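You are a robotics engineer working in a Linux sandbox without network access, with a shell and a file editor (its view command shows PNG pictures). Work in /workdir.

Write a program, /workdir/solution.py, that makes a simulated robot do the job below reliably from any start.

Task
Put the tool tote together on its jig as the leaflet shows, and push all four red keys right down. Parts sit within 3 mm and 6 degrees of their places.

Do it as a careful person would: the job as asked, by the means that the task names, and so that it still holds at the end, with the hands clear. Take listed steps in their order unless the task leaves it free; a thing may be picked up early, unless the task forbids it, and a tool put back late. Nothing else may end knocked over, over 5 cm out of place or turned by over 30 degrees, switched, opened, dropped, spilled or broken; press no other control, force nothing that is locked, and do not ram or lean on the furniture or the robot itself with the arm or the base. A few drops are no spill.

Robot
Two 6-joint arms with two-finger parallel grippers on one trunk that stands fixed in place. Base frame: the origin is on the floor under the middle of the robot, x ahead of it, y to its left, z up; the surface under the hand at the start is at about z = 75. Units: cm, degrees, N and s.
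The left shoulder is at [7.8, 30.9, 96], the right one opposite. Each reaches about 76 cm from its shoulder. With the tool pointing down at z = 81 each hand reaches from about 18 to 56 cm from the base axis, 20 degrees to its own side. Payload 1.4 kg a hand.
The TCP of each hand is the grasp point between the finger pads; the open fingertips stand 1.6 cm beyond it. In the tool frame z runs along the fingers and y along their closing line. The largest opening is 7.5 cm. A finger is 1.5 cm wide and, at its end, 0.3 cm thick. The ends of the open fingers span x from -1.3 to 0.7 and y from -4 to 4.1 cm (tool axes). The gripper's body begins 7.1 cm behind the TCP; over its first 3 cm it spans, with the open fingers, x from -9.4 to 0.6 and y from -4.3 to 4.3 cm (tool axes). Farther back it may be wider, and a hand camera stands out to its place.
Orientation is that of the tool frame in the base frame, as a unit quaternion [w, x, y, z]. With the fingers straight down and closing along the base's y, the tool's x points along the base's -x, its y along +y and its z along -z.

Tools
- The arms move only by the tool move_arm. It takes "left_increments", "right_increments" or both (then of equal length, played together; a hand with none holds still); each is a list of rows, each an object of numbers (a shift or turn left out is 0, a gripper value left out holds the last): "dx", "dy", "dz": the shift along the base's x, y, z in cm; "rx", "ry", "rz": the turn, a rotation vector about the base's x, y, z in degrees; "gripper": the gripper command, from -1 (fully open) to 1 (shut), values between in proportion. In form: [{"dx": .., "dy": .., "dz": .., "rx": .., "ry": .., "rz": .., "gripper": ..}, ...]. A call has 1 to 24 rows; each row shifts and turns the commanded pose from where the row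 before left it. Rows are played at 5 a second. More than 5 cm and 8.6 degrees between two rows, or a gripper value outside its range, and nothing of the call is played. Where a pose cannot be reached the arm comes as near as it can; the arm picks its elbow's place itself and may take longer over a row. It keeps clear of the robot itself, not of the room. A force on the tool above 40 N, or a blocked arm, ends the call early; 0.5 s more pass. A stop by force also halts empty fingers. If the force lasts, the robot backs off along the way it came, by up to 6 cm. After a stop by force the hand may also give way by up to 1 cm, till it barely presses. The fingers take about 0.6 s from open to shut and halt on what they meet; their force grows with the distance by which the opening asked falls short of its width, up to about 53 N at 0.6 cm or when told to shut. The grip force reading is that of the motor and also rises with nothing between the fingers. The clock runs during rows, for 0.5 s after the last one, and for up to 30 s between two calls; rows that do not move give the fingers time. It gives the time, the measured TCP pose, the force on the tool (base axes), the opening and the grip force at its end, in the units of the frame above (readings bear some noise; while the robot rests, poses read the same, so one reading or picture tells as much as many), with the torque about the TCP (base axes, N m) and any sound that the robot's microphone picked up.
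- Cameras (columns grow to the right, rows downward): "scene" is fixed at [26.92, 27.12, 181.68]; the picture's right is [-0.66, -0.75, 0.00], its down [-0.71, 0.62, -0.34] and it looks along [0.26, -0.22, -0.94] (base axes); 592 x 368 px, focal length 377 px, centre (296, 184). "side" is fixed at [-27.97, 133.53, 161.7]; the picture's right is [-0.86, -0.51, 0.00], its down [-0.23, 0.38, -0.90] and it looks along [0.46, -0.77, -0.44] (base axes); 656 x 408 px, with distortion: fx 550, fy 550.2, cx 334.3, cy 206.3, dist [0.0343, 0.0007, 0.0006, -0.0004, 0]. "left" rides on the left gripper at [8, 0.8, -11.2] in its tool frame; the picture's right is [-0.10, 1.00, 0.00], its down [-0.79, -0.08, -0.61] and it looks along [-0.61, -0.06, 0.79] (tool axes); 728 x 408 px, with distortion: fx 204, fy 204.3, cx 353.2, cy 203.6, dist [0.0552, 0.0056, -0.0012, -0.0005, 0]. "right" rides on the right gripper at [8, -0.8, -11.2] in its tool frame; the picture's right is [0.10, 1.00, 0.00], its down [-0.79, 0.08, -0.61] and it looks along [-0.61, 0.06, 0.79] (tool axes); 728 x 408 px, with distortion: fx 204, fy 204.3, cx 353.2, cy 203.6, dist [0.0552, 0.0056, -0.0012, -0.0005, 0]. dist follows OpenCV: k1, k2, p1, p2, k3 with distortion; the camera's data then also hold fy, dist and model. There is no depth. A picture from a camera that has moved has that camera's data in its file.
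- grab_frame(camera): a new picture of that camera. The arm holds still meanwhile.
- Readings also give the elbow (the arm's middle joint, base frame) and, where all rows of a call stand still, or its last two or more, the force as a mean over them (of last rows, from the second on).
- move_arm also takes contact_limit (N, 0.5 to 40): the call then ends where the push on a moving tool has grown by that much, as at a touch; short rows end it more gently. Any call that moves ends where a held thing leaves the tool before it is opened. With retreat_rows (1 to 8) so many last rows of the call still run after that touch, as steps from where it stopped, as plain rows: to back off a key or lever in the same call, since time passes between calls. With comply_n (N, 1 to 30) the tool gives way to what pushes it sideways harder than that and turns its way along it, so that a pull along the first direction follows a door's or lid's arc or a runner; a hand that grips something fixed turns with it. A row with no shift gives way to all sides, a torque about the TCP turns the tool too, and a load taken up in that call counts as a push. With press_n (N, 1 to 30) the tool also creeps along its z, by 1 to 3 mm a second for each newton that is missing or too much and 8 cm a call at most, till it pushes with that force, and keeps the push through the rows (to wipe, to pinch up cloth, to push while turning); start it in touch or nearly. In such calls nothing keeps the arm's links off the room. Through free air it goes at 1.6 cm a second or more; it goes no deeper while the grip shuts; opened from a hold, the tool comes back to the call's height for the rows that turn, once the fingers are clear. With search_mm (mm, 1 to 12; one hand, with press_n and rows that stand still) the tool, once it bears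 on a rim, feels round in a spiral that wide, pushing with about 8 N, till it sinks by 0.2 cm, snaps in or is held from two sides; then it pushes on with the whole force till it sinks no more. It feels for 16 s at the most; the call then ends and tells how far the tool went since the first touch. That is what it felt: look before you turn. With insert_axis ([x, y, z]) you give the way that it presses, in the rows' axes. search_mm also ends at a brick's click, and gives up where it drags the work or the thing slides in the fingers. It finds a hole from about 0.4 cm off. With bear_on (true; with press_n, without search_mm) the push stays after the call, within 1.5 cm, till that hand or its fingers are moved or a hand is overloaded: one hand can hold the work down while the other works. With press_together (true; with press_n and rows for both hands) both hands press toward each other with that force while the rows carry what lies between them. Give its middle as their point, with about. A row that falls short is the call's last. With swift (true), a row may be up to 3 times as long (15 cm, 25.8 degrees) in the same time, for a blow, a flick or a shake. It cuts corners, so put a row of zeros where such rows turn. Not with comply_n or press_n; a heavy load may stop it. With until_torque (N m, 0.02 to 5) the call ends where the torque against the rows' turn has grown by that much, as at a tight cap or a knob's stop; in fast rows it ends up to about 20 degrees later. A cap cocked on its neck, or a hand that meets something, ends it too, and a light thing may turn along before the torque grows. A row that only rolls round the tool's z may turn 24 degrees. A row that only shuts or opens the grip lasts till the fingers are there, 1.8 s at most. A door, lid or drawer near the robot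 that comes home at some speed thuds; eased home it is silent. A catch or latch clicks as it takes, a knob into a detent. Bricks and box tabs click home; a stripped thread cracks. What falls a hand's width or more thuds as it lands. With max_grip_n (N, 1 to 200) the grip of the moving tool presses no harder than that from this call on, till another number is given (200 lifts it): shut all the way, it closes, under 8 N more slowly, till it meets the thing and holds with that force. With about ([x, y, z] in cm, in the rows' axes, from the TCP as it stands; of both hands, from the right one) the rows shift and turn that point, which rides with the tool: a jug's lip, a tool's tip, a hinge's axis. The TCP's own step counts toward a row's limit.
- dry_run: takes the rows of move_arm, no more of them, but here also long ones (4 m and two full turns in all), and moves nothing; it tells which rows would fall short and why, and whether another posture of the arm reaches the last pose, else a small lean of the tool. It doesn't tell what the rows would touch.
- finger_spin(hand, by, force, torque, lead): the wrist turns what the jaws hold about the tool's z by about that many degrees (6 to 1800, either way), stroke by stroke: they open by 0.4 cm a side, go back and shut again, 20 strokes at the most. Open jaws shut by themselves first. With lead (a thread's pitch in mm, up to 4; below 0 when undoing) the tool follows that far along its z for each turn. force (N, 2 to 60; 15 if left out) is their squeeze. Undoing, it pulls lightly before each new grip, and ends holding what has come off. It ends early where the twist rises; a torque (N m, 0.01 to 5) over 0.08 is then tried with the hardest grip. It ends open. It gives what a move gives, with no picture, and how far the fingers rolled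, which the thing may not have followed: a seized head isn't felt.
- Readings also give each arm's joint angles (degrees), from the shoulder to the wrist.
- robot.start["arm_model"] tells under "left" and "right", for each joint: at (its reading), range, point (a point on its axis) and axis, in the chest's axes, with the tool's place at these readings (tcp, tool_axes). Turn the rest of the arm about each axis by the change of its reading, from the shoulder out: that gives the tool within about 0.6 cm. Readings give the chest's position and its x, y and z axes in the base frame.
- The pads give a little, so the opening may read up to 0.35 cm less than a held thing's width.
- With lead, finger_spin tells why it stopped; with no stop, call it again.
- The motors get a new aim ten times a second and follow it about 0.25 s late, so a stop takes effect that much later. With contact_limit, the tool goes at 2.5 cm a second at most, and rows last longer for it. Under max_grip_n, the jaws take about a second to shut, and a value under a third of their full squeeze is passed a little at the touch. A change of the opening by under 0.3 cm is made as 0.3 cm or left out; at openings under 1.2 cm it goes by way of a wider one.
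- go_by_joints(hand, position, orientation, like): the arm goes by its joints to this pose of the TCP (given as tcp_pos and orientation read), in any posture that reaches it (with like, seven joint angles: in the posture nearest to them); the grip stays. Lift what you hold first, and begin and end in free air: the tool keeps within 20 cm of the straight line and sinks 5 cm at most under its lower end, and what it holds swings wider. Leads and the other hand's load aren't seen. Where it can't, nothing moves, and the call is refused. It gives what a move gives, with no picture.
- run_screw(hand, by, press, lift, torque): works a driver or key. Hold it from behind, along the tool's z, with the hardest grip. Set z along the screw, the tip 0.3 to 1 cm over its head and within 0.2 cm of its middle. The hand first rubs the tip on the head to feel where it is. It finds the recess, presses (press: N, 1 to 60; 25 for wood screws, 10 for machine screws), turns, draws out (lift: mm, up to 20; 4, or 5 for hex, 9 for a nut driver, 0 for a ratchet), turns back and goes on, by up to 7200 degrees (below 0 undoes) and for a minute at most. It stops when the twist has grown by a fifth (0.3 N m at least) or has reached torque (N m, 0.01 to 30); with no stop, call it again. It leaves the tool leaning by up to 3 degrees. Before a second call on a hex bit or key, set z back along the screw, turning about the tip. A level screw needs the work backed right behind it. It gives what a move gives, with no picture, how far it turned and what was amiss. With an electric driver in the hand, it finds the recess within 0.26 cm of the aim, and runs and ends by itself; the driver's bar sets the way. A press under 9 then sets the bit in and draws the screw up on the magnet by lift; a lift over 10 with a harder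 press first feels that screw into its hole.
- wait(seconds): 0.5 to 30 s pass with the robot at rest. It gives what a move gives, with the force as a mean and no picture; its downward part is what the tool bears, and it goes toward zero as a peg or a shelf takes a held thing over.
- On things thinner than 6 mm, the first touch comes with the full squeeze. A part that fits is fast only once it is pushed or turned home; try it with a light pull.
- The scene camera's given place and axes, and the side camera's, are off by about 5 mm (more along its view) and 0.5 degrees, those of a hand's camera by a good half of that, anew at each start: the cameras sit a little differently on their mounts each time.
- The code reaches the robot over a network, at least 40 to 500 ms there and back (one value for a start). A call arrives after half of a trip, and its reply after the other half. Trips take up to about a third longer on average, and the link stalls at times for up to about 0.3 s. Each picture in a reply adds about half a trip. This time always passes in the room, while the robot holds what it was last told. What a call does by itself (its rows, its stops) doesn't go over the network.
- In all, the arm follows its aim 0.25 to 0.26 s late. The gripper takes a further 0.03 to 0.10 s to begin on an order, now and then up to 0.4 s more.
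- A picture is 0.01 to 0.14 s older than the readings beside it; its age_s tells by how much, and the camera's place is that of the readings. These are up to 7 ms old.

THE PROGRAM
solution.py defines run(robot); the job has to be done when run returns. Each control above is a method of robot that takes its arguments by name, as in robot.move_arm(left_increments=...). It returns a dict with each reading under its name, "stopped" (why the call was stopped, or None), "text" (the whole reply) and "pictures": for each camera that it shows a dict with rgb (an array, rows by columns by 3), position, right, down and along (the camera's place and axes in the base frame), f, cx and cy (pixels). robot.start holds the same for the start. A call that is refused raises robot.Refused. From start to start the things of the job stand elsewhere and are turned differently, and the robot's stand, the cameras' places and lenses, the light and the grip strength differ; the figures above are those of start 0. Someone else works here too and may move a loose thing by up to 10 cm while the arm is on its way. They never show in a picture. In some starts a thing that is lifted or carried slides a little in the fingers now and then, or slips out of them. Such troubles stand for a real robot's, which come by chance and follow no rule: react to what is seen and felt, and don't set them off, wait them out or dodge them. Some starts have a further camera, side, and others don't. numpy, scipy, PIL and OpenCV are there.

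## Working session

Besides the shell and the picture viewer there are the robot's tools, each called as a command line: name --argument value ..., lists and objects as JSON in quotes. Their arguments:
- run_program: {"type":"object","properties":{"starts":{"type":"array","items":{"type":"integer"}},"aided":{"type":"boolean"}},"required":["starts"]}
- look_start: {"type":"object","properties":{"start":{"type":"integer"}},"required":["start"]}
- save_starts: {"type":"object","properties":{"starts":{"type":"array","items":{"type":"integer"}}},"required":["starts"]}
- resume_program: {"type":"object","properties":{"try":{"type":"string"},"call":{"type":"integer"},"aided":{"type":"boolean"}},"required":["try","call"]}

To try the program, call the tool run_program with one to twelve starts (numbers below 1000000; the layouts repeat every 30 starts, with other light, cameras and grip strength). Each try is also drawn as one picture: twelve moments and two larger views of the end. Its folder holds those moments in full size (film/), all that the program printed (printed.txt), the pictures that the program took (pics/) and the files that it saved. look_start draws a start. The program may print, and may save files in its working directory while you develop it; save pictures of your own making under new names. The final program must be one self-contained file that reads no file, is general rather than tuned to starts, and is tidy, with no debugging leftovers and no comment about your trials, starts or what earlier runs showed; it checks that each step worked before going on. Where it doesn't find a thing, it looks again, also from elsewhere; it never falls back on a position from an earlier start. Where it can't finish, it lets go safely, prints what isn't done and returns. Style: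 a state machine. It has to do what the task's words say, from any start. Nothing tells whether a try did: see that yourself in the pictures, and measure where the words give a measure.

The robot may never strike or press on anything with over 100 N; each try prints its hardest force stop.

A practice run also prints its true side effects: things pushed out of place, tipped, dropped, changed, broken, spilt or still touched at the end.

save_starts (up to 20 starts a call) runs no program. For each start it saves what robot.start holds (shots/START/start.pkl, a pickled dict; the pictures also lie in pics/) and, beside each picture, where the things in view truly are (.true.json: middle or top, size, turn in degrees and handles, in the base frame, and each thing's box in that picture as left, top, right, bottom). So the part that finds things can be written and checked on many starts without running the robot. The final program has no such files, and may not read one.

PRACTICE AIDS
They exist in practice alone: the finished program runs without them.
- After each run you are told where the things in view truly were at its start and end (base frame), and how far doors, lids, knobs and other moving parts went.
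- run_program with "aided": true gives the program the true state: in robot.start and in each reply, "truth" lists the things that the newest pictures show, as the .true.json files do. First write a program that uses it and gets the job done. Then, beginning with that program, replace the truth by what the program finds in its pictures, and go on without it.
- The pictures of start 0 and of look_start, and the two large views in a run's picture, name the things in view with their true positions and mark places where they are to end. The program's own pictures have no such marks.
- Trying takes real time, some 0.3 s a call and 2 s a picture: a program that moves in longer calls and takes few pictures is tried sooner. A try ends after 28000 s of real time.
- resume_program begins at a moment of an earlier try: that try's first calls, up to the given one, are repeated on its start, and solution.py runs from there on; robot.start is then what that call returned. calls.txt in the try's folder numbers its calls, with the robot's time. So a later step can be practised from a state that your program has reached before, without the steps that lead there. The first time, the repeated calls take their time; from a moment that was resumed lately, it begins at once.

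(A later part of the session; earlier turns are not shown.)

```bash
cd /workdir; cat > dev/a3.py <<'E'
import pickle, json, numpy as np, cv2, glob
def things(i):
    th={}
    for f in glob.glob(f'shots/{i}/pics/*.true.json'):
        for t in json.load(open(f))['things']:
            th[(t['name'],tuple(t['centre']))]=t
    return [th[k] for k in sorted(th)]
if __name__=='__main__':
  for i in range(30):
    T=things(i)
    e=[t for t in T if t['name']=='tote end']
    bx=e[0]['centre'][0]-5; by=np.mean([t['centre'][1] for t in e])
    h=[t for t in T if t['name']=='tote handle']
    f=lambda t:'(%.1f,%.1f,%.1f y%d t%d)'%(t['centre'][0]-bx,t['centre'][1]-by,t['centre'][2],t['yaw'],t['tilt'])
    print(i,len(T),'B',bx,round(by,1),'H',[f(t) for t in h],'K',' '.join(f(t) for t in T if t['name']=='tenon key'), set(t['name'] for t in T)-{'tenon key','tote end','tote handle','tote side','tote divider','tote bottom','tool tote jig board'})
  for pg in range(4):
    ims=[cv2.imread(f'shots/{i}/pics/000_scene.png') for i in range(pg*9,min(30,pg*9+9))]
    for j,im in enumerate(ims): cv2.putText(im,str(pg*9+j),(5,25),0,0.9,(0,255,255),2)
    while len(ims)<9: ims.append(ims[0]*0)
    cv2.imwrite(f'v/m{pg}.png',np.vstack([np.hstack(ims[r*3:r*3+3]) for r in range(3)]))
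E
python3 dev/a3.py
```

```text
0 13 B 51.5 -7.0 H ['(-1.0,45.5,76.9 y-172 t0)'] K (-11.9,14.3,76.8 y135 t90) (-5.7,27.2,76.8 y57 t90) (-4.6,35.2,76.8 y-107 t90) (-4.0,21.7,76.8 y-30 t90) set()
1 11 B 46.5 -2.0 H ['(-1.0,41.0,76.9 y0 t0)'] K (-18.5,23.2,76.8 y-2 t90) (-16.6,29.5,76.8 y20 t90) (-9.7,9.2,76.8 y80 t90) (-4.4,26.4,76.8 y-148 t90) set()
2 13 B 51.5 -2.0 H ['(-9.0,45.7,76.9 y7 t0)'] K (-18.5,22.3,76.8 y-11 t90) (-18.1,25.8,76.8 y-81 t90) (-12.0,17.2,76.8 y86 t90) (-7.1,32.6,76.8 y97 t90) set()
3 13 B 51.5 3.0 H ['(-1.0,41.0,76.9 y0 t0)'] K (-20.2,23.8,76.8 y0 t113) (-17.8,29.0,76.8 y166 t90) (-10.1,10.9,76.8 y-65 t90) (-2.3,33.4,76.8 y-32 t90) set()
4 13 B 51.5 -2.0 H ['(-1.0,41.0,76.9 y0 t0)'] K (-18.1,25.9,76.8 y-99 t90) (-10.0,24.1,78.9 y-90 t0) (-5.8,21.8,76.8 y135 t90) (-5.6,36.6,76.8 y-13 t90) set()
5 13 B 46.5 -2.0 H ['(-0.8,46.1,76.9 y35 t7)'] K (-19.2,26.3,76.8 y-167 t90) (-14.8,22.3,76.8 y16 t90) (-10.0,28.9,78.9 y-90 t0) (0.1,32.1,76.8 y178 t90) set()
6 13 B 51.5 -12.0 H ['(1.3,46.2,76.9 y151 t8)'] K (-18.1,9.7,76.8 y-117 t90) (-15.9,35.9,76.8 y58 t90) (-13.8,25.6,76.8 y-139 t90) (-10.0,28.9,78.9 y-90 t0) set()
7 13 B 46.5 -2.0 H ['(1.8,46.4,76.9 y145 t7)'] K (-19.7,20.5,76.8 y-9 t90) (-15.7,30.6,76.8 y-109 t90) (-15.3,23.9,76.8 y91 t90) (-7.3,27.6,76.8 y-86 t90) set()
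8 13 B 51.5 -7.0 H ['(-6.4,44.2,76.9 y-176 t0)'] K (-15.0,16.5,76.8 y-88 t90) (-5.8,31.7,76.8 y108 t90) (-3.9,22.7,76.8 y15 t90) (3.3,25.8,76.8 y-29 t90) set()
9 11 B 51.5 -2.0 H ['(-1.0,41.0,76.9 y0 t0)'] K (-14.7,22.5,76.8 y39 t90) (-9.1,45.5,76.8 y91 t90) (-6.9,35.6,76.8 y-118 t90) (-5.8,24.1,76.8 y107 t90) set()
10 13 B 51.5 -2.0 H ['(-6.6,44.2,76.9 y7 t0)'] K (-15.4,27.5,76.8 y-92 t90) (-15.3,19.4,76.8 y108 t90) (-5.7,34.7,77.2 y92 t90) (-5.5,23.3,76.8 y108 t90) set()
11 13 B 46.5 -2.0 H ['(-5.9,40.9,76.9 y-7 t0)'] K (-13.5,21.8,76.8 y-43 t90) (-11.3,9.8,76.8 y129 t90) (-5.1,25.0,76.8 y166 t90) (-2.9,33.9,76.8 y-93 t90) set()
12 11 B 51.5 3.0 H ['(-1.9,44.2,76.9 y-154 t0)'] K (-19.4,16.3,76.8 y-79 t90) (-13.8,23.5,76.8 y-70 t90) (-6.3,27.8,76.8 y49 t90) (-2.0,31.4,76.8 y97 t90) set()
13 13 B 51.5 -2.0 H ['(-1.0,41.0,76.9 y0 t0)'] K (-17.6,17.9,76.8 y-157 t90) (-15.2,28.9,76.8 y82 t90) (-7.3,32.7,76.8 y107 t90) (-7.1,25.2,76.8 y120 t90) set()
14 13 B 51.5 -7.0 H ['(2.2,44.1,76.9 y0 t0)'] K (-16.6,31.9,76.8 y-159 t90) (-15.2,18.3,76.8 y-142 t90) (-14.3,27.4,76.8 y108 t90) (-5.5,24.6,76.8 y146 t90) set()
15 13 B 51.5 -12.0 H ['(-8.5,44.5,76.9 y155 t0)'] K (-18.4,28.4,76.8 y6 t90) (-17.3,14.1,76.8 y-35 t90) (-13.8,30.3,76.8 y69 t90) (-3.1,34.2,76.8 y166 t90) set()
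16 13 B 46.5 -2.0 H ['(-0.3,41.8,76.9 y166 t0)'] K (-18.5,33.4,76.8 y154 t90) (-16.5,23.4,76.8 y-153 t90) (-12.0,8.3,76.8 y154 t90) (-5.9,28.4,76.8 y-134 t90) set()
17 13 B 51.5 -2.0 H ['(4.8,47.7,76.3 y-2 t31)'] K (-19.7,23.1,76.8 y179 t90) (-17.2,15.5,76.8 y128 t90) (-6.6,25.7,76.8 y-87 t90) (-4.8,36.2,76.8 y158 t90) set()
18 13 B 51.5 -2.0 H ['(-7.3,41.6,76.9 y169 t0)'] K (-10.9,10.7,76.8 y177 t90) (-10.0,28.9,78.9 y-90 t0) (-5.8,30.8,76.8 y-74 t90) (-5.3,25.9,76.8 y143 t90) set()
19 13 B 51.5 -2.0 H ['(-2.0,45.9,76.9 y149 t0)'] K (-16.3,33.6,76.8 y-62 t90) (-10.0,24.1,78.9 y-90 t0) (-5.8,19.1,76.8 y96 t90) (-3.4,27.0,76.8 y-116 t90) set()
20 13 B 51.5 -2.0 H ['(-4.8,46.9,76.8 y22 t9)'] K (-6.3,31.5,76.8 y56 t90) (-5.8,20.4,76.8 y20 t90) (-2.4,34.8,76.8 y116 t90) (0.0,25.7,76.8 y144 t90) set()
21 13 B 51.5 -2.0 H ['(-14.8,40.8,76.9 y86 t0)'] K (-14.2,22.1,76.8 y39 t90) (-6.9,34.1,76.8 y-100 t90) (-5.9,26.7,76.8 y54 t90) (-3.9,43.3,76.8 y172 t90) set()
22 13 B 51.5 3.0 H ['(-1.0,41.0,76.9 y0 t0)'] K (-19.2,19.7,76.8 y178 t90) (-17.6,32.5,76.8 y2 t90) (-13.7,21.8,76.8 y108 t90) (-5.4,29.3,76.8 y-87 t90) set()
23 13 B 46.5 -2.0 H ['(-1.0,41.0,76.9 y0 t0)'] K (-19.7,22.0,76.8 y178 t90) (-19.6,31.6,76.8 y20 t90) (-10.3,36.9,76.8 y-1 t90) (-4.7,21.8,77.2 y-92 t90) set()
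24 13 B 51.5 -7.0 H ['(-7.9,44.4,76.9 y-175 t0)'] K (-13.2,34.4,76.8 y-110 t90) (-10.0,15.0,76.8 y-31 t90) (-6.1,27.7,76.8 y1 t90) (-5.5,23.5,76.8 y-90 t90) set()
25 13 B 51.5 -2.0 H ['(-0.6,47.1,76.7 y12 t13)'] K (-13.4,28.1,76.8 y-81 t90) (-4.9,34.9,76.8 y-67 t90) (-3.6,26.0,76.8 y144 t90) (-2.5,17.8,76.8 y78 t90) set()
26 13 B 51.5 -2.0 H ['(-1.0,41.0,76.9 y0 t0)'] K (-18.1,32.4,76.8 y-103 t90) (-12.6,17.2,76.8 y95 t90) (-5.1,24.8,76.8 y-155 t90) (-4.4,37.6,76.8 y160 t90) set()
27 11 B 51.5 3.0 H ['(-1.0,41.0,76.9 y0 t0)'] K (-17.6,23.0,76.8 y-83 t90) (-16.1,36.4,76.8 y59 t90) (-14.8,29.7,76.8 y-69 t90) (-6.6,25.1,76.8 y-116 t90) set()
28 13 B 46.5 -2.0 H ['(-1.7,42.6,76.9 y-1 t0)'] K (-15.0,26.2,76.8 y19 t90) (-12.8,14.1,76.8 y-47 t90) (-5.2,37.2,76.8 y123 t90) (-4.1,24.2,76.8 y114 t90) set()
29 13 B 46.5 -2.0 H ['(-1.0,41.0,76.9 y0 t0)'] K (-16.4,26.0,76.8 y-85 t90) (-14.5,30.7,76.8 y136 t90) (-8.2,44.7,76.8 y37 t90) (-6.0,20.0,76.8 y-98 t90) set()
```

View /workdir/v/m0.png

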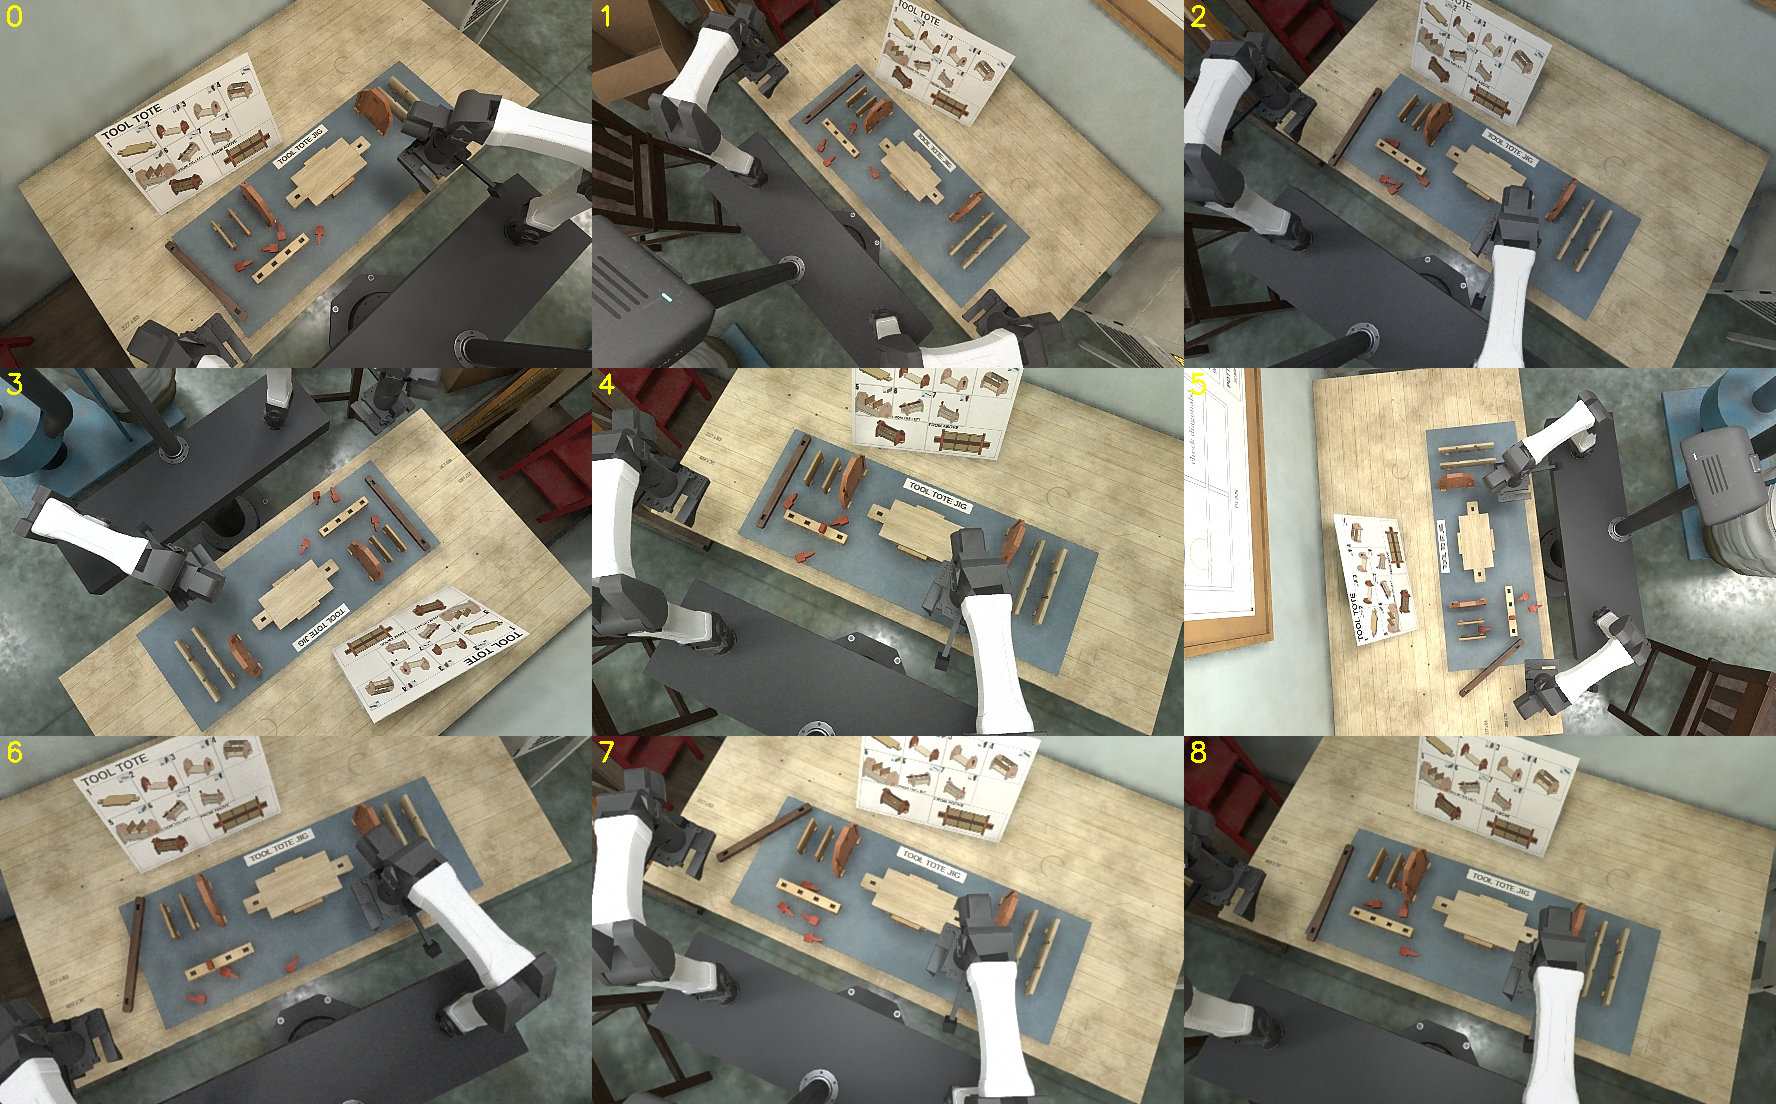

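View /workdir/v/m1.png

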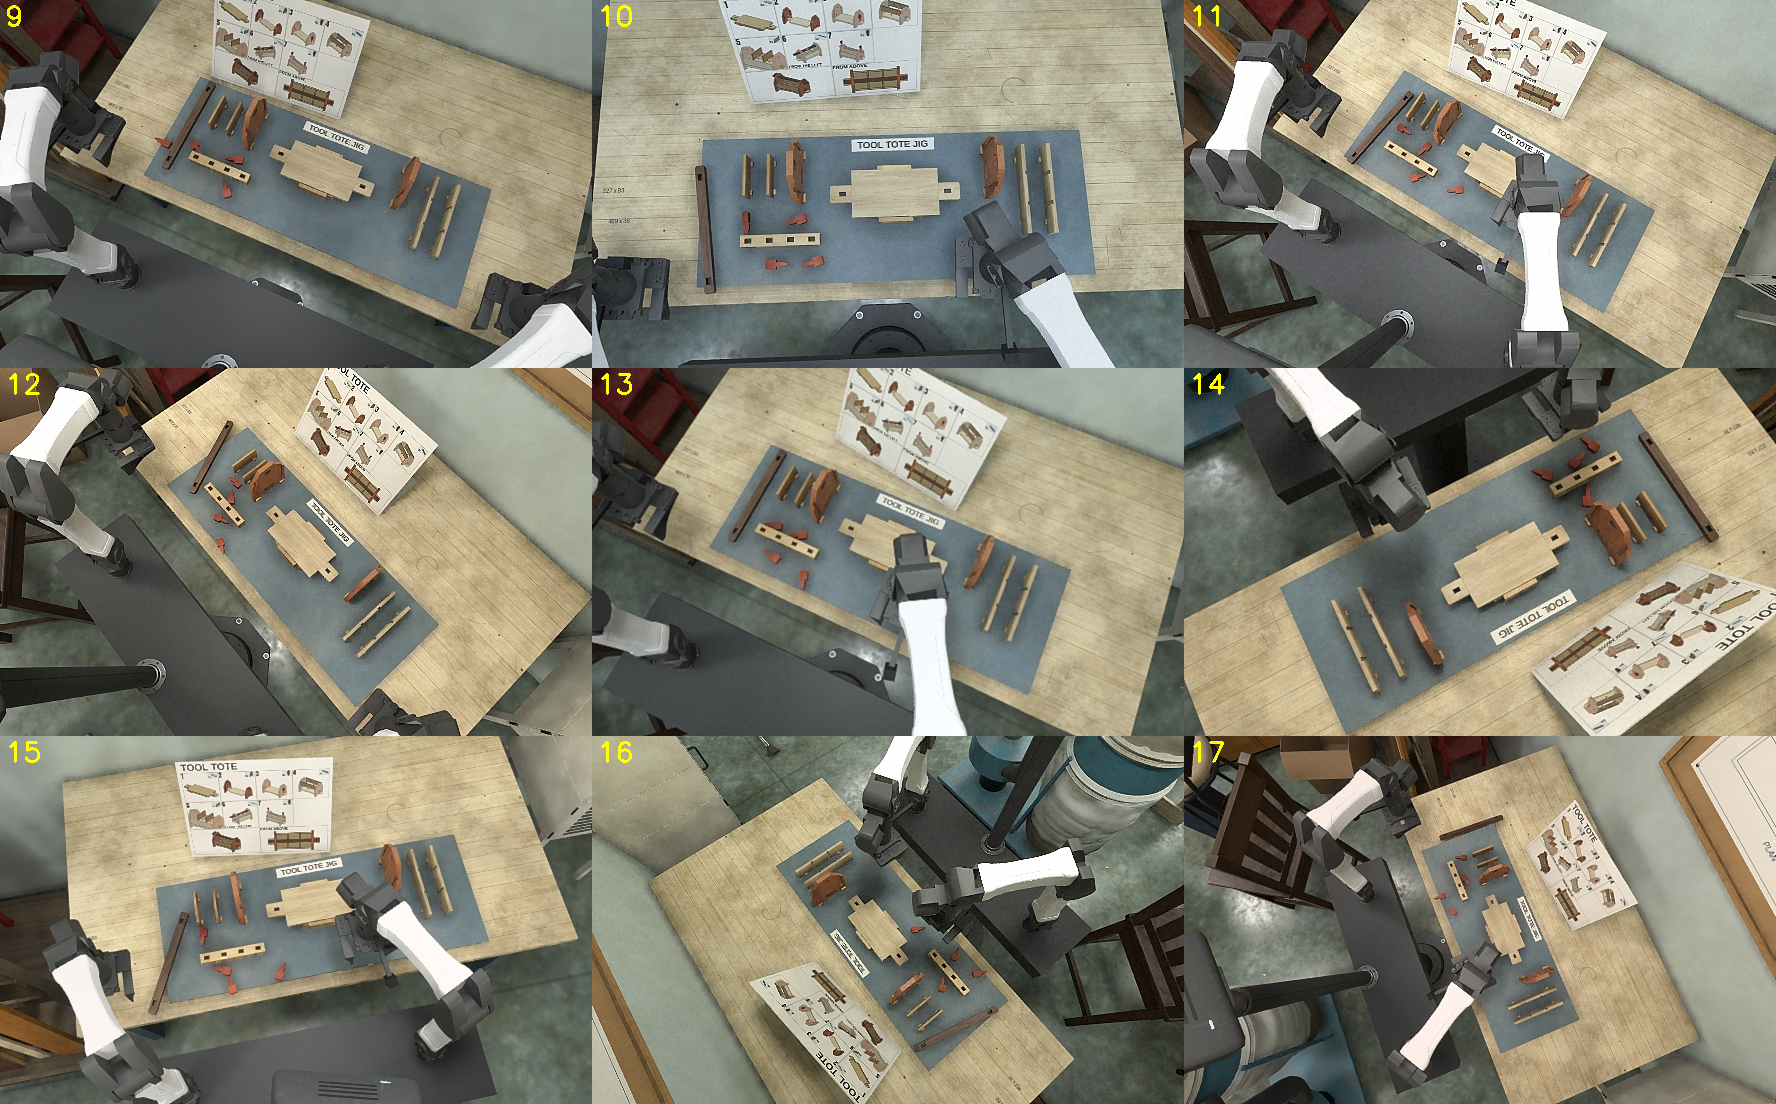

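View /workdir/v/m2.png

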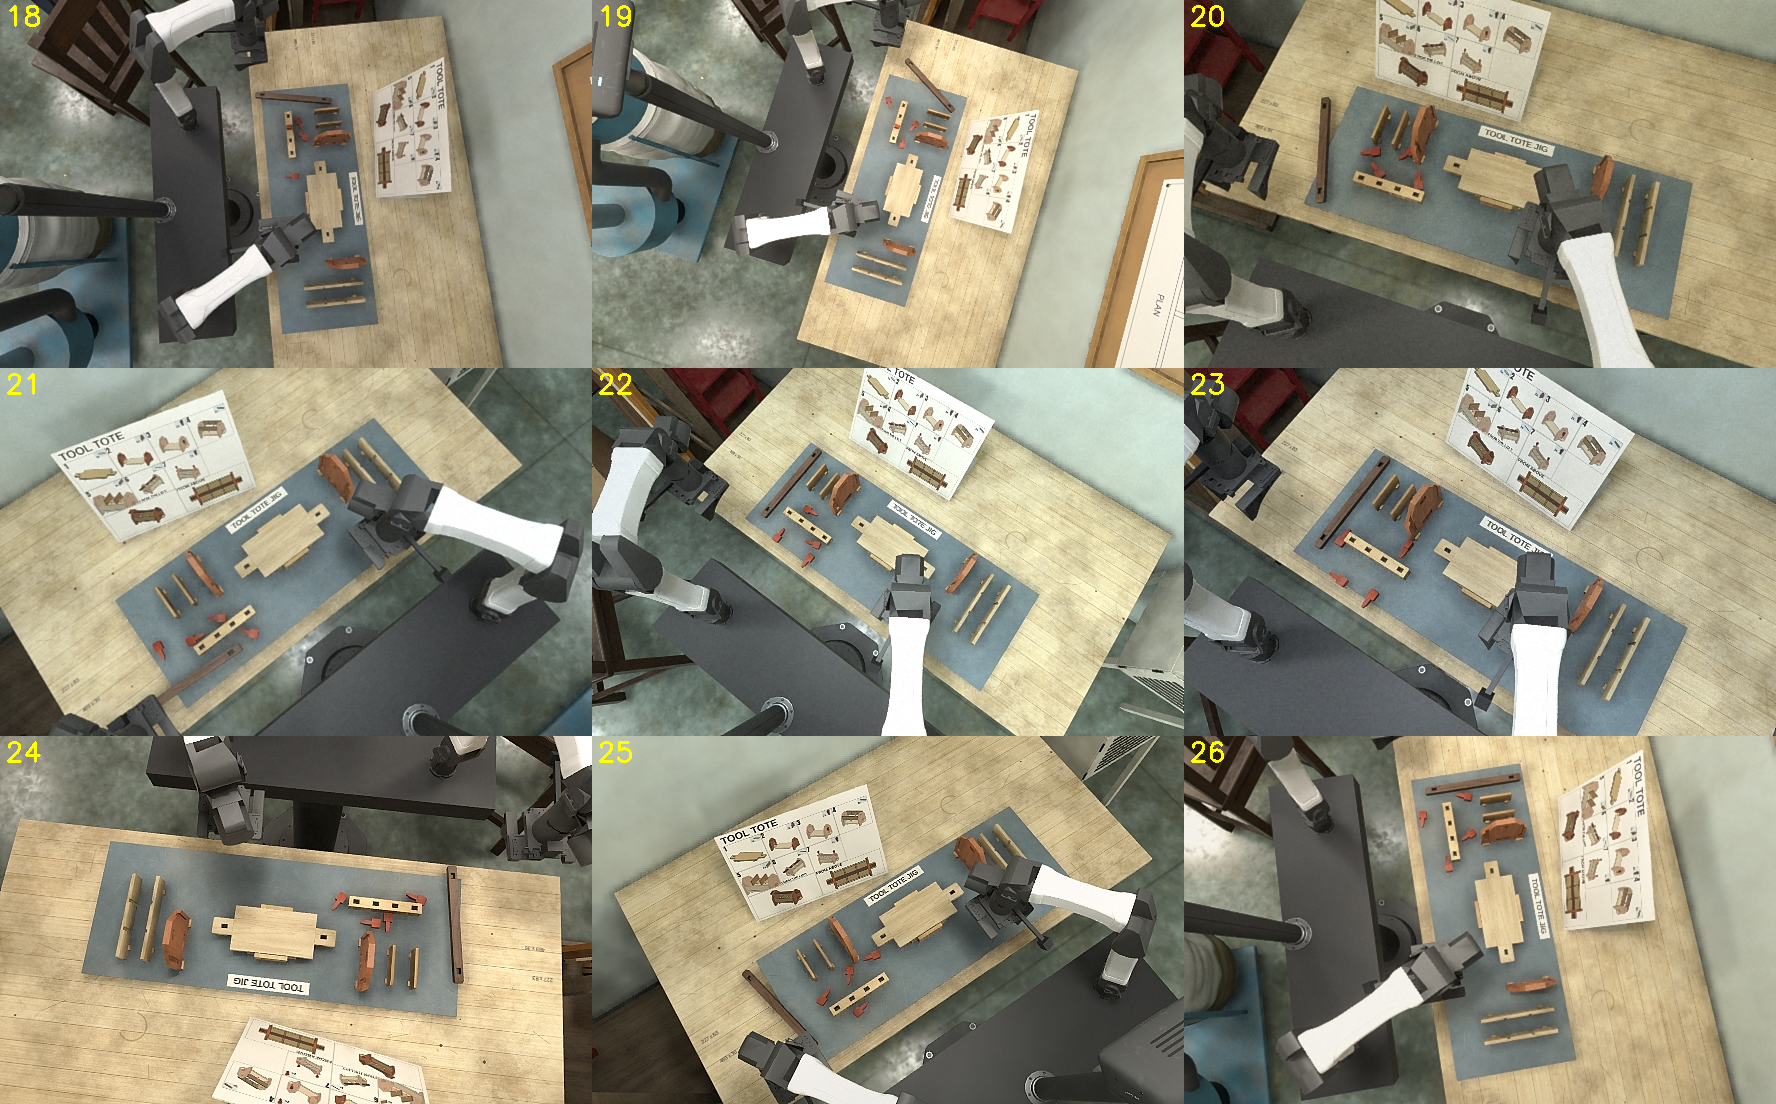

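```bash
cd /workdir; cat > solution.py <<'E'
import numpy as np, pickle, os, sys, time
from scipy.spatial.transform import Rotation as Ro
def q2R(q): return Ro.from_quat([q[1],q[2],q[3],q[0]]).as_matrix()
def R2q(R):
    q=Ro.from_matrix(R).as_quat(); return [float(q[3]),float(q[0]),float(q[1]),float(q[2])]
def rot(ax,d): return Ro.from_euler(ax,d,degrees=True).as_matrix()
D=np.diag([-1.,1,-1])
LOG=[]
def run(robot):
    print(os.getcwd(), sys.version, os.listdir('.'), os.path.exists('/workdir/dev'))
    print([m for m in dir(robot) if not m.startswith('_')])
    s=robot.start
    cmd={h:(np.array(s[h+'_tcp_pos']),q2R(s[h+'_orientation'])) for h in ('left','right')}
    def go(h,p,R,g=None,hold=2):
        p0,R0=cmd[h]; p=np.array(p,float)
        dp=p-p0; dr=Ro.from_matrix(R@R0.T).as_rotvec(degrees=True)
        n=int(max(1,np.ceil(np.linalg.norm(dp)/3),np.ceil(np.linalg.norm(dr)/7)))
        rows=[dict(zip(['dx','dy','dz','rx','ry','rz'],map(float,np.r_[dp,dr]/n))) for _ in range(n)]+[{} for _ in range(hold)]
        if g is not None: rows[0]['gripper']=g
        while rows:
            t=time.time()
            r=robot.move_arm(**{h+'_increments':rows[:24]}); rows=rows[24:]
        cmd[h]=(p,R)
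        print(h,'cmd',p,'err',np.round(np.array(r[h+'_tcp_pos'])-p,2),np.round(Ro.from_matrix(q2R(r[h+'_orientation'])@R.T).as_rotvec(degrees=True),1),r['stopped'],r[h+'_force'],r[h+'_joint angles'],list(r['pictures']),round(time.time()-t,2),r['t'])
        return r
    def grab(c):
        t=time.time(); r=robot.grab_frame(camera=c); LOG.append(r); print('grab',c,list(r['pictures']),round(time.time()-t,2)); return r
    r=go('left',[45,25,102],rot('y',-25)@D)
    print(r['text']); print(r.keys())
    r=grab('left'); print(r['text'])
    go('left',[62,10,102],rot('y',-45)@D); grab('left'); grab('side')
    go('left',[62,25,104],rot('y',-65)@D); grab('left')
    go('left',[62,10,108],rot('y',-15)@D); grab('left')
    pickle.dump(LOG,open('log.pkl','wb'))
E
```

```text
(no output)
```

run_program --starts '[0]'

```text
start 0: the program ran to its end; ended at 10 s after 9 calls; force stops 0; side effects: none; picture: runs/003_start0/film.png
truly, at the start (base frame, cm): tote end middle [56.5, -29.2, 83.4], turned -90.0 degrees; tote handle middle [50.5, 38.5, 76.9], turned -172.0 degrees; tote end middle [56.5, 15.2, 83.4], turned 90.0 degrees; tenon key middle [46.9, 28.2, 76.8], turned -107.0 degrees; tote side middle [51.5, -37.0, 78.6], turned 0.0 degrees; tenon key middle [45.8, 20.2, 76.8], turned 57.0 degrees; tote side middle [51.5, -43.0, 78.6], turned 180.0 degrees; tenon key middle [47.5, 14.7, 76.8], turned -30.0 degrees; tote divider middle [56.5, 22.0, 78.5], turned 0.0 degrees; tenon key middle [39.6, 7.3, 76.8], turned 135.0 degrees; tote divider middle [56.5, 27.5, 78.5], turned 0.0 degrees; tote bottom middle [51.5, -7.0, 78.7], turned -90.0 degrees; tool tote jig board middle [49.0, -7.0, 77.2], turned -90.0 degrees
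truly, at the end (base frame, cm): tote end middle [56.5, -29.2, 83.4], turned -90.0 degrees; tote handle middle [50.5, 38.5, 76.9], turned -172.0 degrees; tote end middle [56.5, 15.2, 83.4], turned 90.0 degrees; tenon key middle [46.9, 28.2, 76.8], turned -107.0 degrees; tote side middle [51.5, -37.0, 78.6], turned 0.0 degrees; tenon key middle [45.8, 20.2, 76.8], turned 57.0 degrees; tote side middle [51.5, -43.0, 78.6], turned 180.0 degrees; tenon key middle [47.5, 14.7, 76.8], turned -30.0 degrees; tote divider middle [56.5, 22.0, 78.5], turned 0.0 degrees; tenon key middle [39.6, 7.3, 76.8], turned 135.0 degrees; tote divider middle [56.5, 27.5, 78.5], turned 0.0 degrees; tool tote leaflet middle [80.9, 15.7, 88.3], turned -96.0 degrees; tote bottom middle [51.5, -7.0, 78.7], turned -90.0 degrees; tool tote jig board middle [49.0, -7.0, 77.2], turned -90.0 degrees
/workdir/runs/003_start0 3.13.15 (main, Aug  5 2026, 12:25:43) [GCC 15.3.0] ['.link', 'solution.py', 'printed.txt', 'pics'] True
['Refused', 'start']
left cmd [ 45.  25. 102.] err [-0.03 -0.06 -0.07] [-0.2  0.  -0.2] None [-0.4, 0.7, -1.1] [7.9, 13.7, 0.0, 81.1, 60.4, 93.1, 7.2] [] 1.16 2.8
t: 2.8
left_tcp_pos: [44.97, 24.94, 101.93]
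left_orientation: [0.216, 0.001, 0.976, -0.002]
left_force: [-0.4, 0.7, -1.1]
left_mean force: [-1.09, 0.35, -0.31]
left_ft_torque: [0.0, 0.03, -0.02]
left_width: 7.51
left_grasp_force: 0.1
left_joint angles: [7.9, 13.7, 0.0, 81.1, 60.4, 93.1, 7.2]
left_elbow: [14.18, 28.9, 121.6]
right_tcp_pos: [28.51, -17.35, 100.24]
right_orientation: [-0.001, 0.001, 1.0, 0.002]
right_force: [0.6, 0.3, -0.4]
right_mean force: [-0.11, 0.03, 0.15]
right_ft_torque: [0.01, 0.01, 0.01]
right_width: 7.51
right_grasp_force: 0.0
right_joint angles: [25.0, 5.6, 0.0, 93.7, 80.7, 89.8, 25.1]
right_elbow: [10.11, -28.08, 122.3]
left joints allow a turn about the tool's z of: [130.0, -110.0]
chest position: [0.0, 0.02, 96.0]
chest axes: [[1.0, 0.0, 0.0], [0.0, 1.0, 0.0], [0.0, 0.0, 1.0]]
dict_keys(['stopped', 'text', 't', 'left_tcp_pos', 'left_orientation', 'left_force', 'left_mean force', 'left_ft_torque', 'left_width', 'left_grasp_force', 'left_joint angles', 'left_elbow', 'right_tcp_pos', 'right_orientation', 'right_force', 'right_mean force', 'right_ft_torque', 'right_width', 'right_grasp_force', 'right_joint angles', 'right_elbow', "left joints allow a turn about the tool's z of", 'chest position', 'chest axes', 'pictures'])
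grab left ['left'] 0.52
taken
left cmd [ 62.  10. 102.] err [-0.09 -0.02 -0.26] [0.1 0.3 0. ] None [-1.4, 0.0, -2.2] [23.0, 56.9, 0.0, 19.1, 61.7, 106.1, 16.7] [] 1.05 5.7
grab left ['left'] 0.55
grab side ['side'] 0.45
left cmd [ 62.  25. 104.] err [ 0.23 -0.25  0.01] [0.  0.  0.2] None [3.7, -0.5, 1.4] [7.0, 21.2, 0.0, 88.2, 5.9, 96.6, 3.0] [] 0.88 8.2
grab left ['left'] 0.45
left cmd [ 62.  10. 108.] err [-0.12  8.75 -1.57] [ -0.3 -30.6   0.2] None [-9.3, 3.4, -4.8] [13.4, 46.2, 0.0, 28.8, 60.1, 99.4, 9.7] [] 0.58 9.7
grab left ['left'] 0.42
```

```bash
cd /workdir/runs/003_start0; ls -R . | head -50; cat calls.txt; cd /workdir; python3 -c "
import cv2,glob
fs=sorted(glob.glob('runs/003_start0/pics/*left.png'));print(fs)
import numpy as np
ims=[cv2.resize(cv2.imread(f)[::-1,::-1],None,fx=2,fy=2,interpolation=cv2.INTER_CUBIC) for f in fs]
for i,im in enumerate(ims): cv2.imwrite(f'v/a{i}.png',im)
"
```

```text
.:
calls.txt
film
film.png
log.pkl
pics
printed.txt
solution.py

./film:
00_0s.png
01_0s.png
02_0s.png
03_6s.png
04_6s.png
05_6s.png
06_6s.png
07_6s.png
08_6s.png
09_10s.png
10_10s.png
11_10s.png

./pics:
000_left.json
000_left.png
000_right.json
000_right.png
000_scene.json
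000_scene.png
000_side.json
000_side.png
002_left.json
002_left.png
005_left.json
005_left.png
006_side.json
006_side.png
008_left.json
008_left.png
010_left.json
010_left.png
1 2.8 s move_arm
2 2.9 s grab_frame
3 5.7 s move_arm
4 5.8 s grab_frame
5 5.9 s grab_frame
6 8.2 s move_arm
7 8.2 s grab_frame
8 9.7 s move_arm
9 9.8 s grab_frame
['runs/003_start0/pics/000_left.png', 'runs/003_start0/pics/002_left.png', 'runs/003_start0/pics/005_left.png', 'runs/003_start0/pics/008_left.png', 'runs/003_start0/pics/010_left.png']
```

View /workdir/v/a2.png

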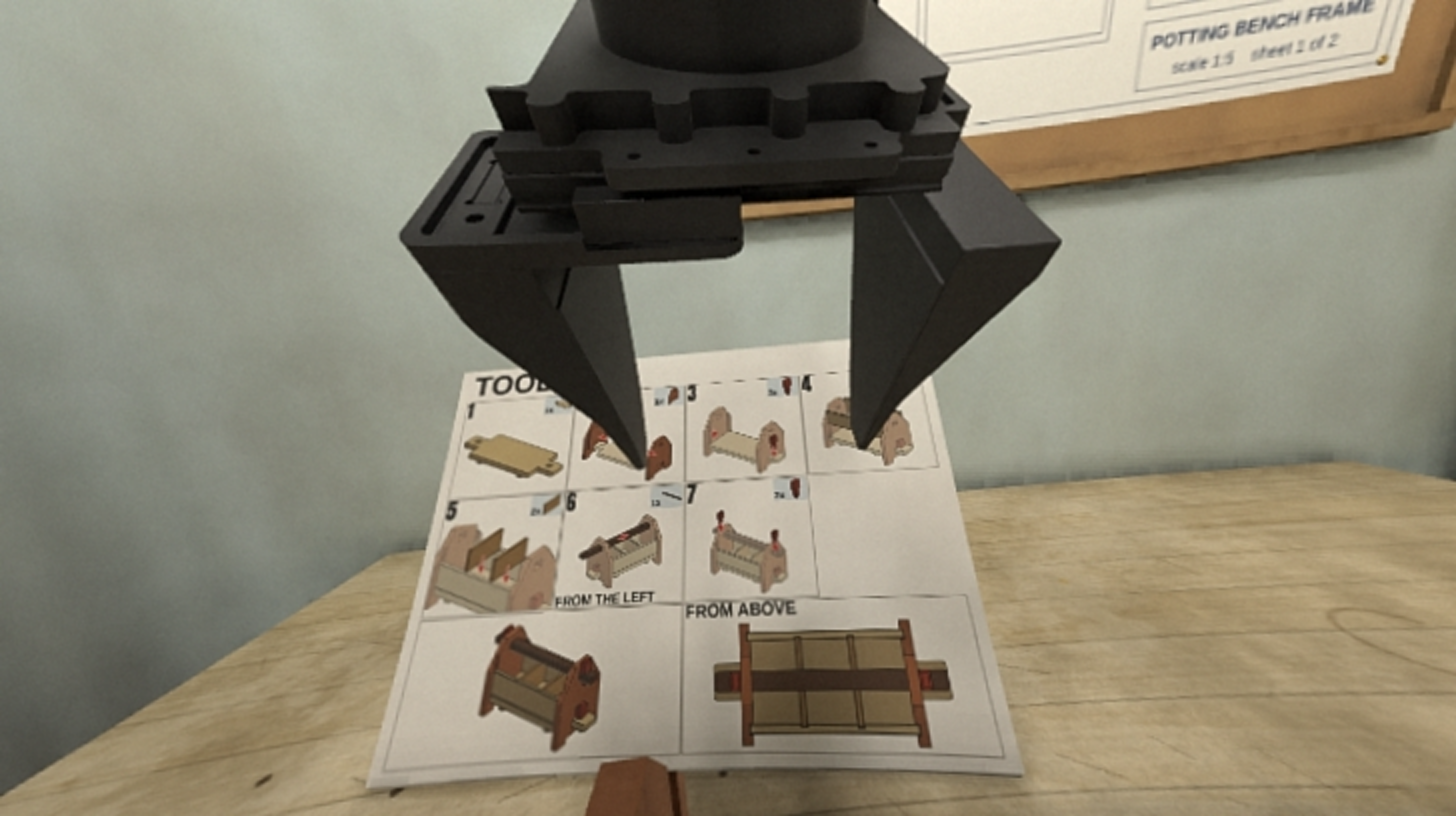

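View /workdir/runs/003_start0/film.png

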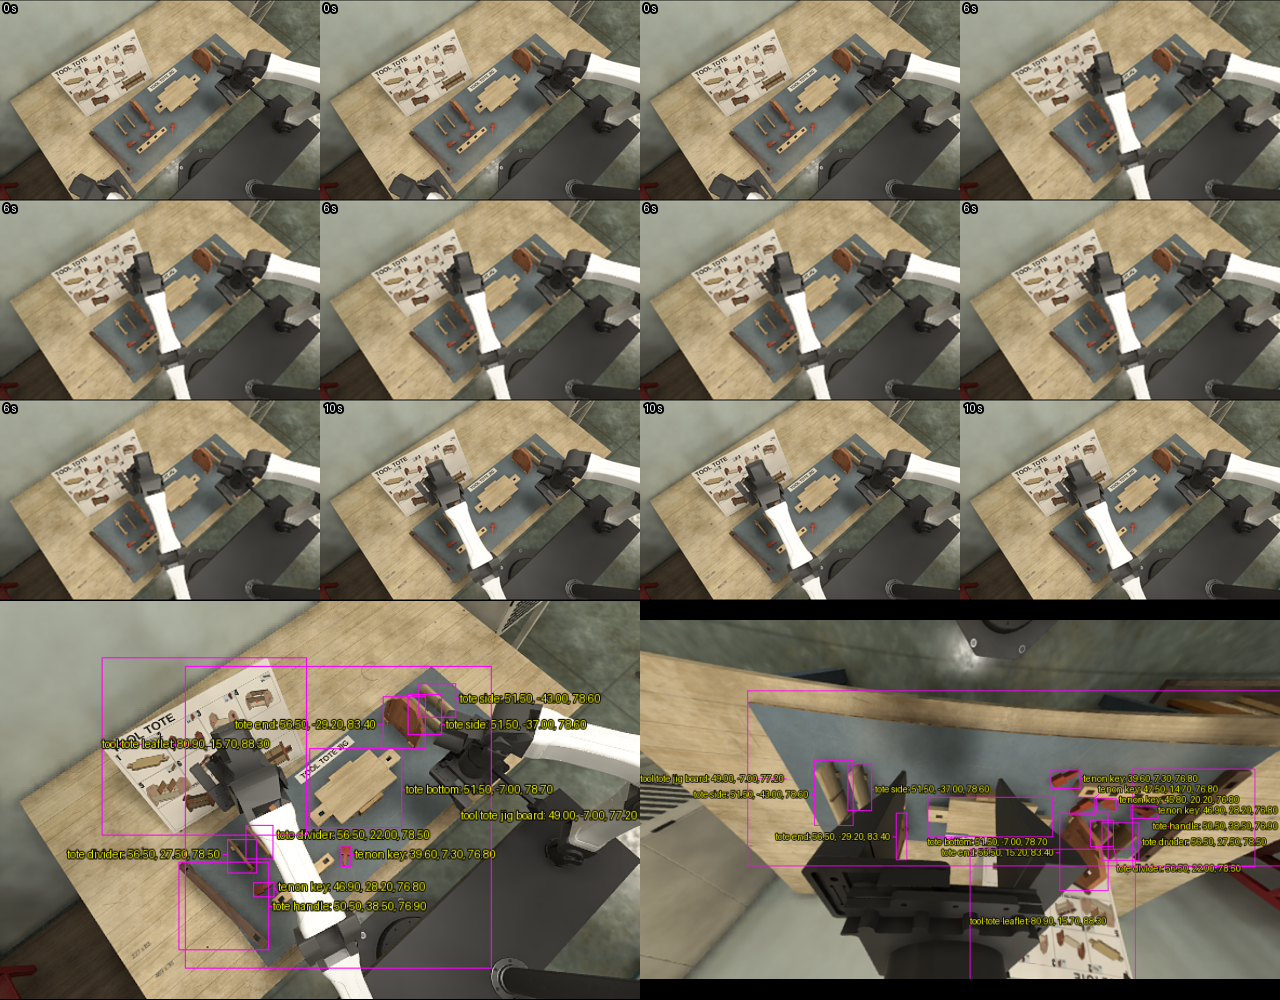

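```bash
cd /workdir; cat > dev/kin.py <<'E'
import numpy as np, pickle
from scipy.spatial.transform import Rotation as Ro
def q2R(q): return Ro.from_quat([q[1],q[2],q[3],q[0]]).as_matrix()
def R2q(R):
    q=Ro.from_matrix(R).as_quat(); return [float(q[3]),float(q[0]),float(q[1]),float(q[2])]
def rot(ax,d): return Ro.from_euler(ax,d,degrees=True).as_matrix()
def rv(v):
    t=np.linalg.norm(v)
    if t<1e-12: return np.eye(3)
    k=v/t; K=np.array([[0,-k[2],k[1]],[k[2],0,-k[0]],[-k[1],k[0],0]])
    return np.eye(3)+np.sin(t)*K+(1-np.cos(t))*K@K
def lg(R): return Ro.from_matrix(R).as_rotvec()
D=np.diag([-1.,1,-1])
def ori(az,lean,roll=0): return rot('z',az)@rot('y',-lean)@D@rot('z',roll)
class Kin:
    def __init__(s,start,h):
        m=start['arm_model'][h]; I=[0,1,3,4,5,6]
        c=np.array(start['chest position'])
        s.at=np.radians(np.array(m['at'])[I]); s.rng=np.radians(np.array(m['range'])[I])
        s.pt=np.array(m['point'])[I]+c; s.ax=np.array(m['axis'])[I]; s.ax/=np.linalg.norm(s.ax,axis=1)[:,None]
        s.p0=np.array(start[h+'_tcp_pos']); s.R0=q2R(start[h+'_orientation'])
    def fk(s,q,full=False):
        R=np.eye(3); t=np.zeros(3); P=[];A=[]
        for i in range(6):
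            P.append(R@s.pt[i]+t); A.append(R@s.ax[i])
            Ri=rv(s.ax[i]*(q[i]-s.at[i])); t=t+R@(s.pt[i]-Ri@s.pt[i]); R=R@Ri
        p=R@s.p0+t
        if full: return p,R@s.R0,np.array(P),np.array(A)
        return p,R@s.R0
    def ik(s,p,R,q0=None,it=60):
        q=(s.at if q0 is None else q0).copy()
        for _ in range(it):
            pp,RR,P,A=s.fk(q,True)
            e=np.r_[p-pp,20*lg(R@RR.T)]
            if np.linalg.norm(e)<1e-3: break
            J=np.vstack([np.cross(A,pp-P).T,20*A.T])
            dq=np.linalg.solve(J.T@J+0.3*np.eye(6),J.T@e)
            dq*=min(1,0.4/np.abs(dq).max())
            q=np.clip(q+dq,s.rng[:,0],s.rng[:,1])
        return q,np.linalg.norm(e)
    def best(s,p,R):
        p=np.array(p,float); b=None
        az=np.arctan2(p[1]-s.pt[0][1],p[0]-s.pt[0][0])
        sg=s.ax[0][2]
        for r in (0,1.5,-1.5):
          for j5 in (1.57,0.6,2.5):
            q0=np.array([az*sg,0.5,1.2,0.5,j5,r])
            q,e=s.ik(p,R,q0,40)
            if e<0.05: return q,e
            if b is None or e<b[1]: b=(q,e)
        return b
E
cat > dev/a4.py <<'E'
import sys; sys.path.insert(0,'dev')
from kin import *
s=pickle.load(open('shots/0/start.pkl','rb'))
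K={h:Kin(s,h) for h in ('left','right')}
for q in ([7.9, 13.7, 81.1, 60.4, 93.1, 7.2],[23.0, 56.9, 19.1, 61.7, 106.1, 16.7],[7.0, 21.2, 88.2, 5.9, 96.6, 3.0]):
    p,R=K['left'].fk(np.radians(q)); print(p.round(2),np.round(R2q(R),3))
# reach radially
for z in (78,82,86,90,95,100):
    o=[]
    for lean in (-20,0,15,30,45,60,75,90):
        ok=[r for r in range(14,80,2) if K['left'].ik(np.array([6+r,30,z]),ori(0,lean),np.array([0,.5,1.2,.5,1.57,0]))[1]<0.05]
        o.append(f'{lean}:{ok[0] if ok else 0}-{ok[-1] if ok else 0}')
    print(z,o)
E
python3 dev/a4.py
```

```text
[ 44.96  24.95 101.91] [ 0.216  0.     0.976 -0.002]
[ 61.91   9.96 101.76] [0.381 0.001 0.925 0.002]
[ 62.22  24.8  103.92] [ 0.537 -0.001  0.844  0.002]
78 ['-20:14-40', '0:14-48', '15:14-54', '30:18-60', '45:26-66', '60:30-72', '75:44-74', '90:58-74']
82 ['-20:14-38', '0:14-48', '15:14-54', '30:14-60', '45:22-66', '60:30-72', '75:40-74', '90:56-76']
86 ['-20:14-36', '0:14-46', '15:14-52', '30:14-60', '45:14-66', '60:28-70', '75:34-74', '90:52-76']
90 ['-20:14-32', '0:14-44', '15:14-52', '30:14-58', '45:14-64', '60:18-70', '75:32-74', '90:48-76']
95 ['-20:14-26', '0:14-40', '15:14-50', '30:14-56', '45:14-62', '60:16-70', '75:22-74', '90:34-76']
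100 ['-20:0-0', '0:14-34', '15:14-46', '30:14-54', '45:14-60', '60:14-68', '75:20-72', '90:24-76']
```

```bash
cd /workdir; cat > dev/ex.py <<'E'
import numpy as np, pickle, time
from kin import *
class Ex:
    def __init__(s,robot):
        s.r=robot; st=robot.start; s.LOG=[]; s.last=st
        s.cmd={h:(np.array(st[h+'_tcp_pos']),q2R(st[h+'_orientation'])) for h in ('left','right')}
    def go(s,h,p,R,g=None,hold=2,step=3,**kw):
        p0,R0=s.cmd[h]; p=np.array(p,float)
        dp=p-p0; dr=np.degrees(lg(R@R0.T))
        n=int(max(1,np.ceil(np.linalg.norm(dp)/step),np.ceil(np.linalg.norm(dr)/7)))
        rows=[dict(zip(['dx','dy','dz','rx','ry','rz'],map(float,np.r_[dp,dr]/n))) for _ in range(n)]+[{} for _ in range(hold)]
        if g is not None: rows[0]['gripper']=g
        while rows:
            r=s.r.move_arm(**{h+'_increments':rows[:24]},**kw); rows=rows[24:]
        s.cmd[h]=(p,R); s.last=r
        print(h,'cmd',p.round(2),'err',np.round(np.array(r[h+'_tcp_pos'])-p,2),np.round(np.degrees(lg(q2R(r[h+'_orientation'])@R.T)),1),r['stopped'],r[h+'_force'],r[h+'_width'],r['t'])
        return r
    def grab(s,c,tag=''):
        r=s.r.grab_frame(camera=c); s.LOG.append(dict(tag=tag,cam=c,pic=r['pictures'][c],read={k:v for k,v in s.last.items() if k not in('pictures',)},truth=r.get('truth'))); return r
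    def save(s): pickle.dump(s.LOG,open('log.pkl','wb'))
E
cat > solution.py <<'E'
import sys; sys.path.insert(0,'/workdir/dev')
from ex import *
def run(robot):
    e=Ex(robot); K={h:Kin(robot.start,h) for h in ('left','right')}
    def view(h,p,az,lean,roll=0,up=98):
        R=ori(az,lean,roll)
        if K[h].best(p,R)[1]>0.05 or K[h].best([p[0],p[1],up],R)[1]>0.05: print('no',h,p,az,lean); return
        p0,R0=e.cmd[h]
        e.go(h,[p0[0],p0[1],up],R0,hold=0); e.go(h,[p[0],p[1],up],R,hold=0); e.go(h,p,R,hold=3); e.grab(h,f'{p} {az} {lean}'); e.grab('side'); 
    view('left',[44,20,86],0,20)
    view('left',[42,7,81],-20,10)
    view('left',[50,3,84],-45,30)
    view('left',[46,-2,83],-10,45)
    view('left',[54,25,86],-70,40)
    view('left',[54,24,85],0,30)
    view('left',[48,36,82],0,15)
    view('left',[53,-14,86],-65,55)
    view('left',[70,26,96],-5,60,up=98)
    view('left',[30,43,98],0,0)
    view('right',[53,6,88],65,50)
    view('right',[51,-7,86],20,30)
    view('right',[50,-17,84],10,25)
    view('right',[51,-40,86],0,25)
    view('right',[49,-41,86],70,35)
    view('right',[45,-39,85],-50,30)
    view('right',[52,-24,92],-30,35)
    view('right',[46,-14,82.5],20,48)
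    e.save()
E
```

```text
(no output)
```

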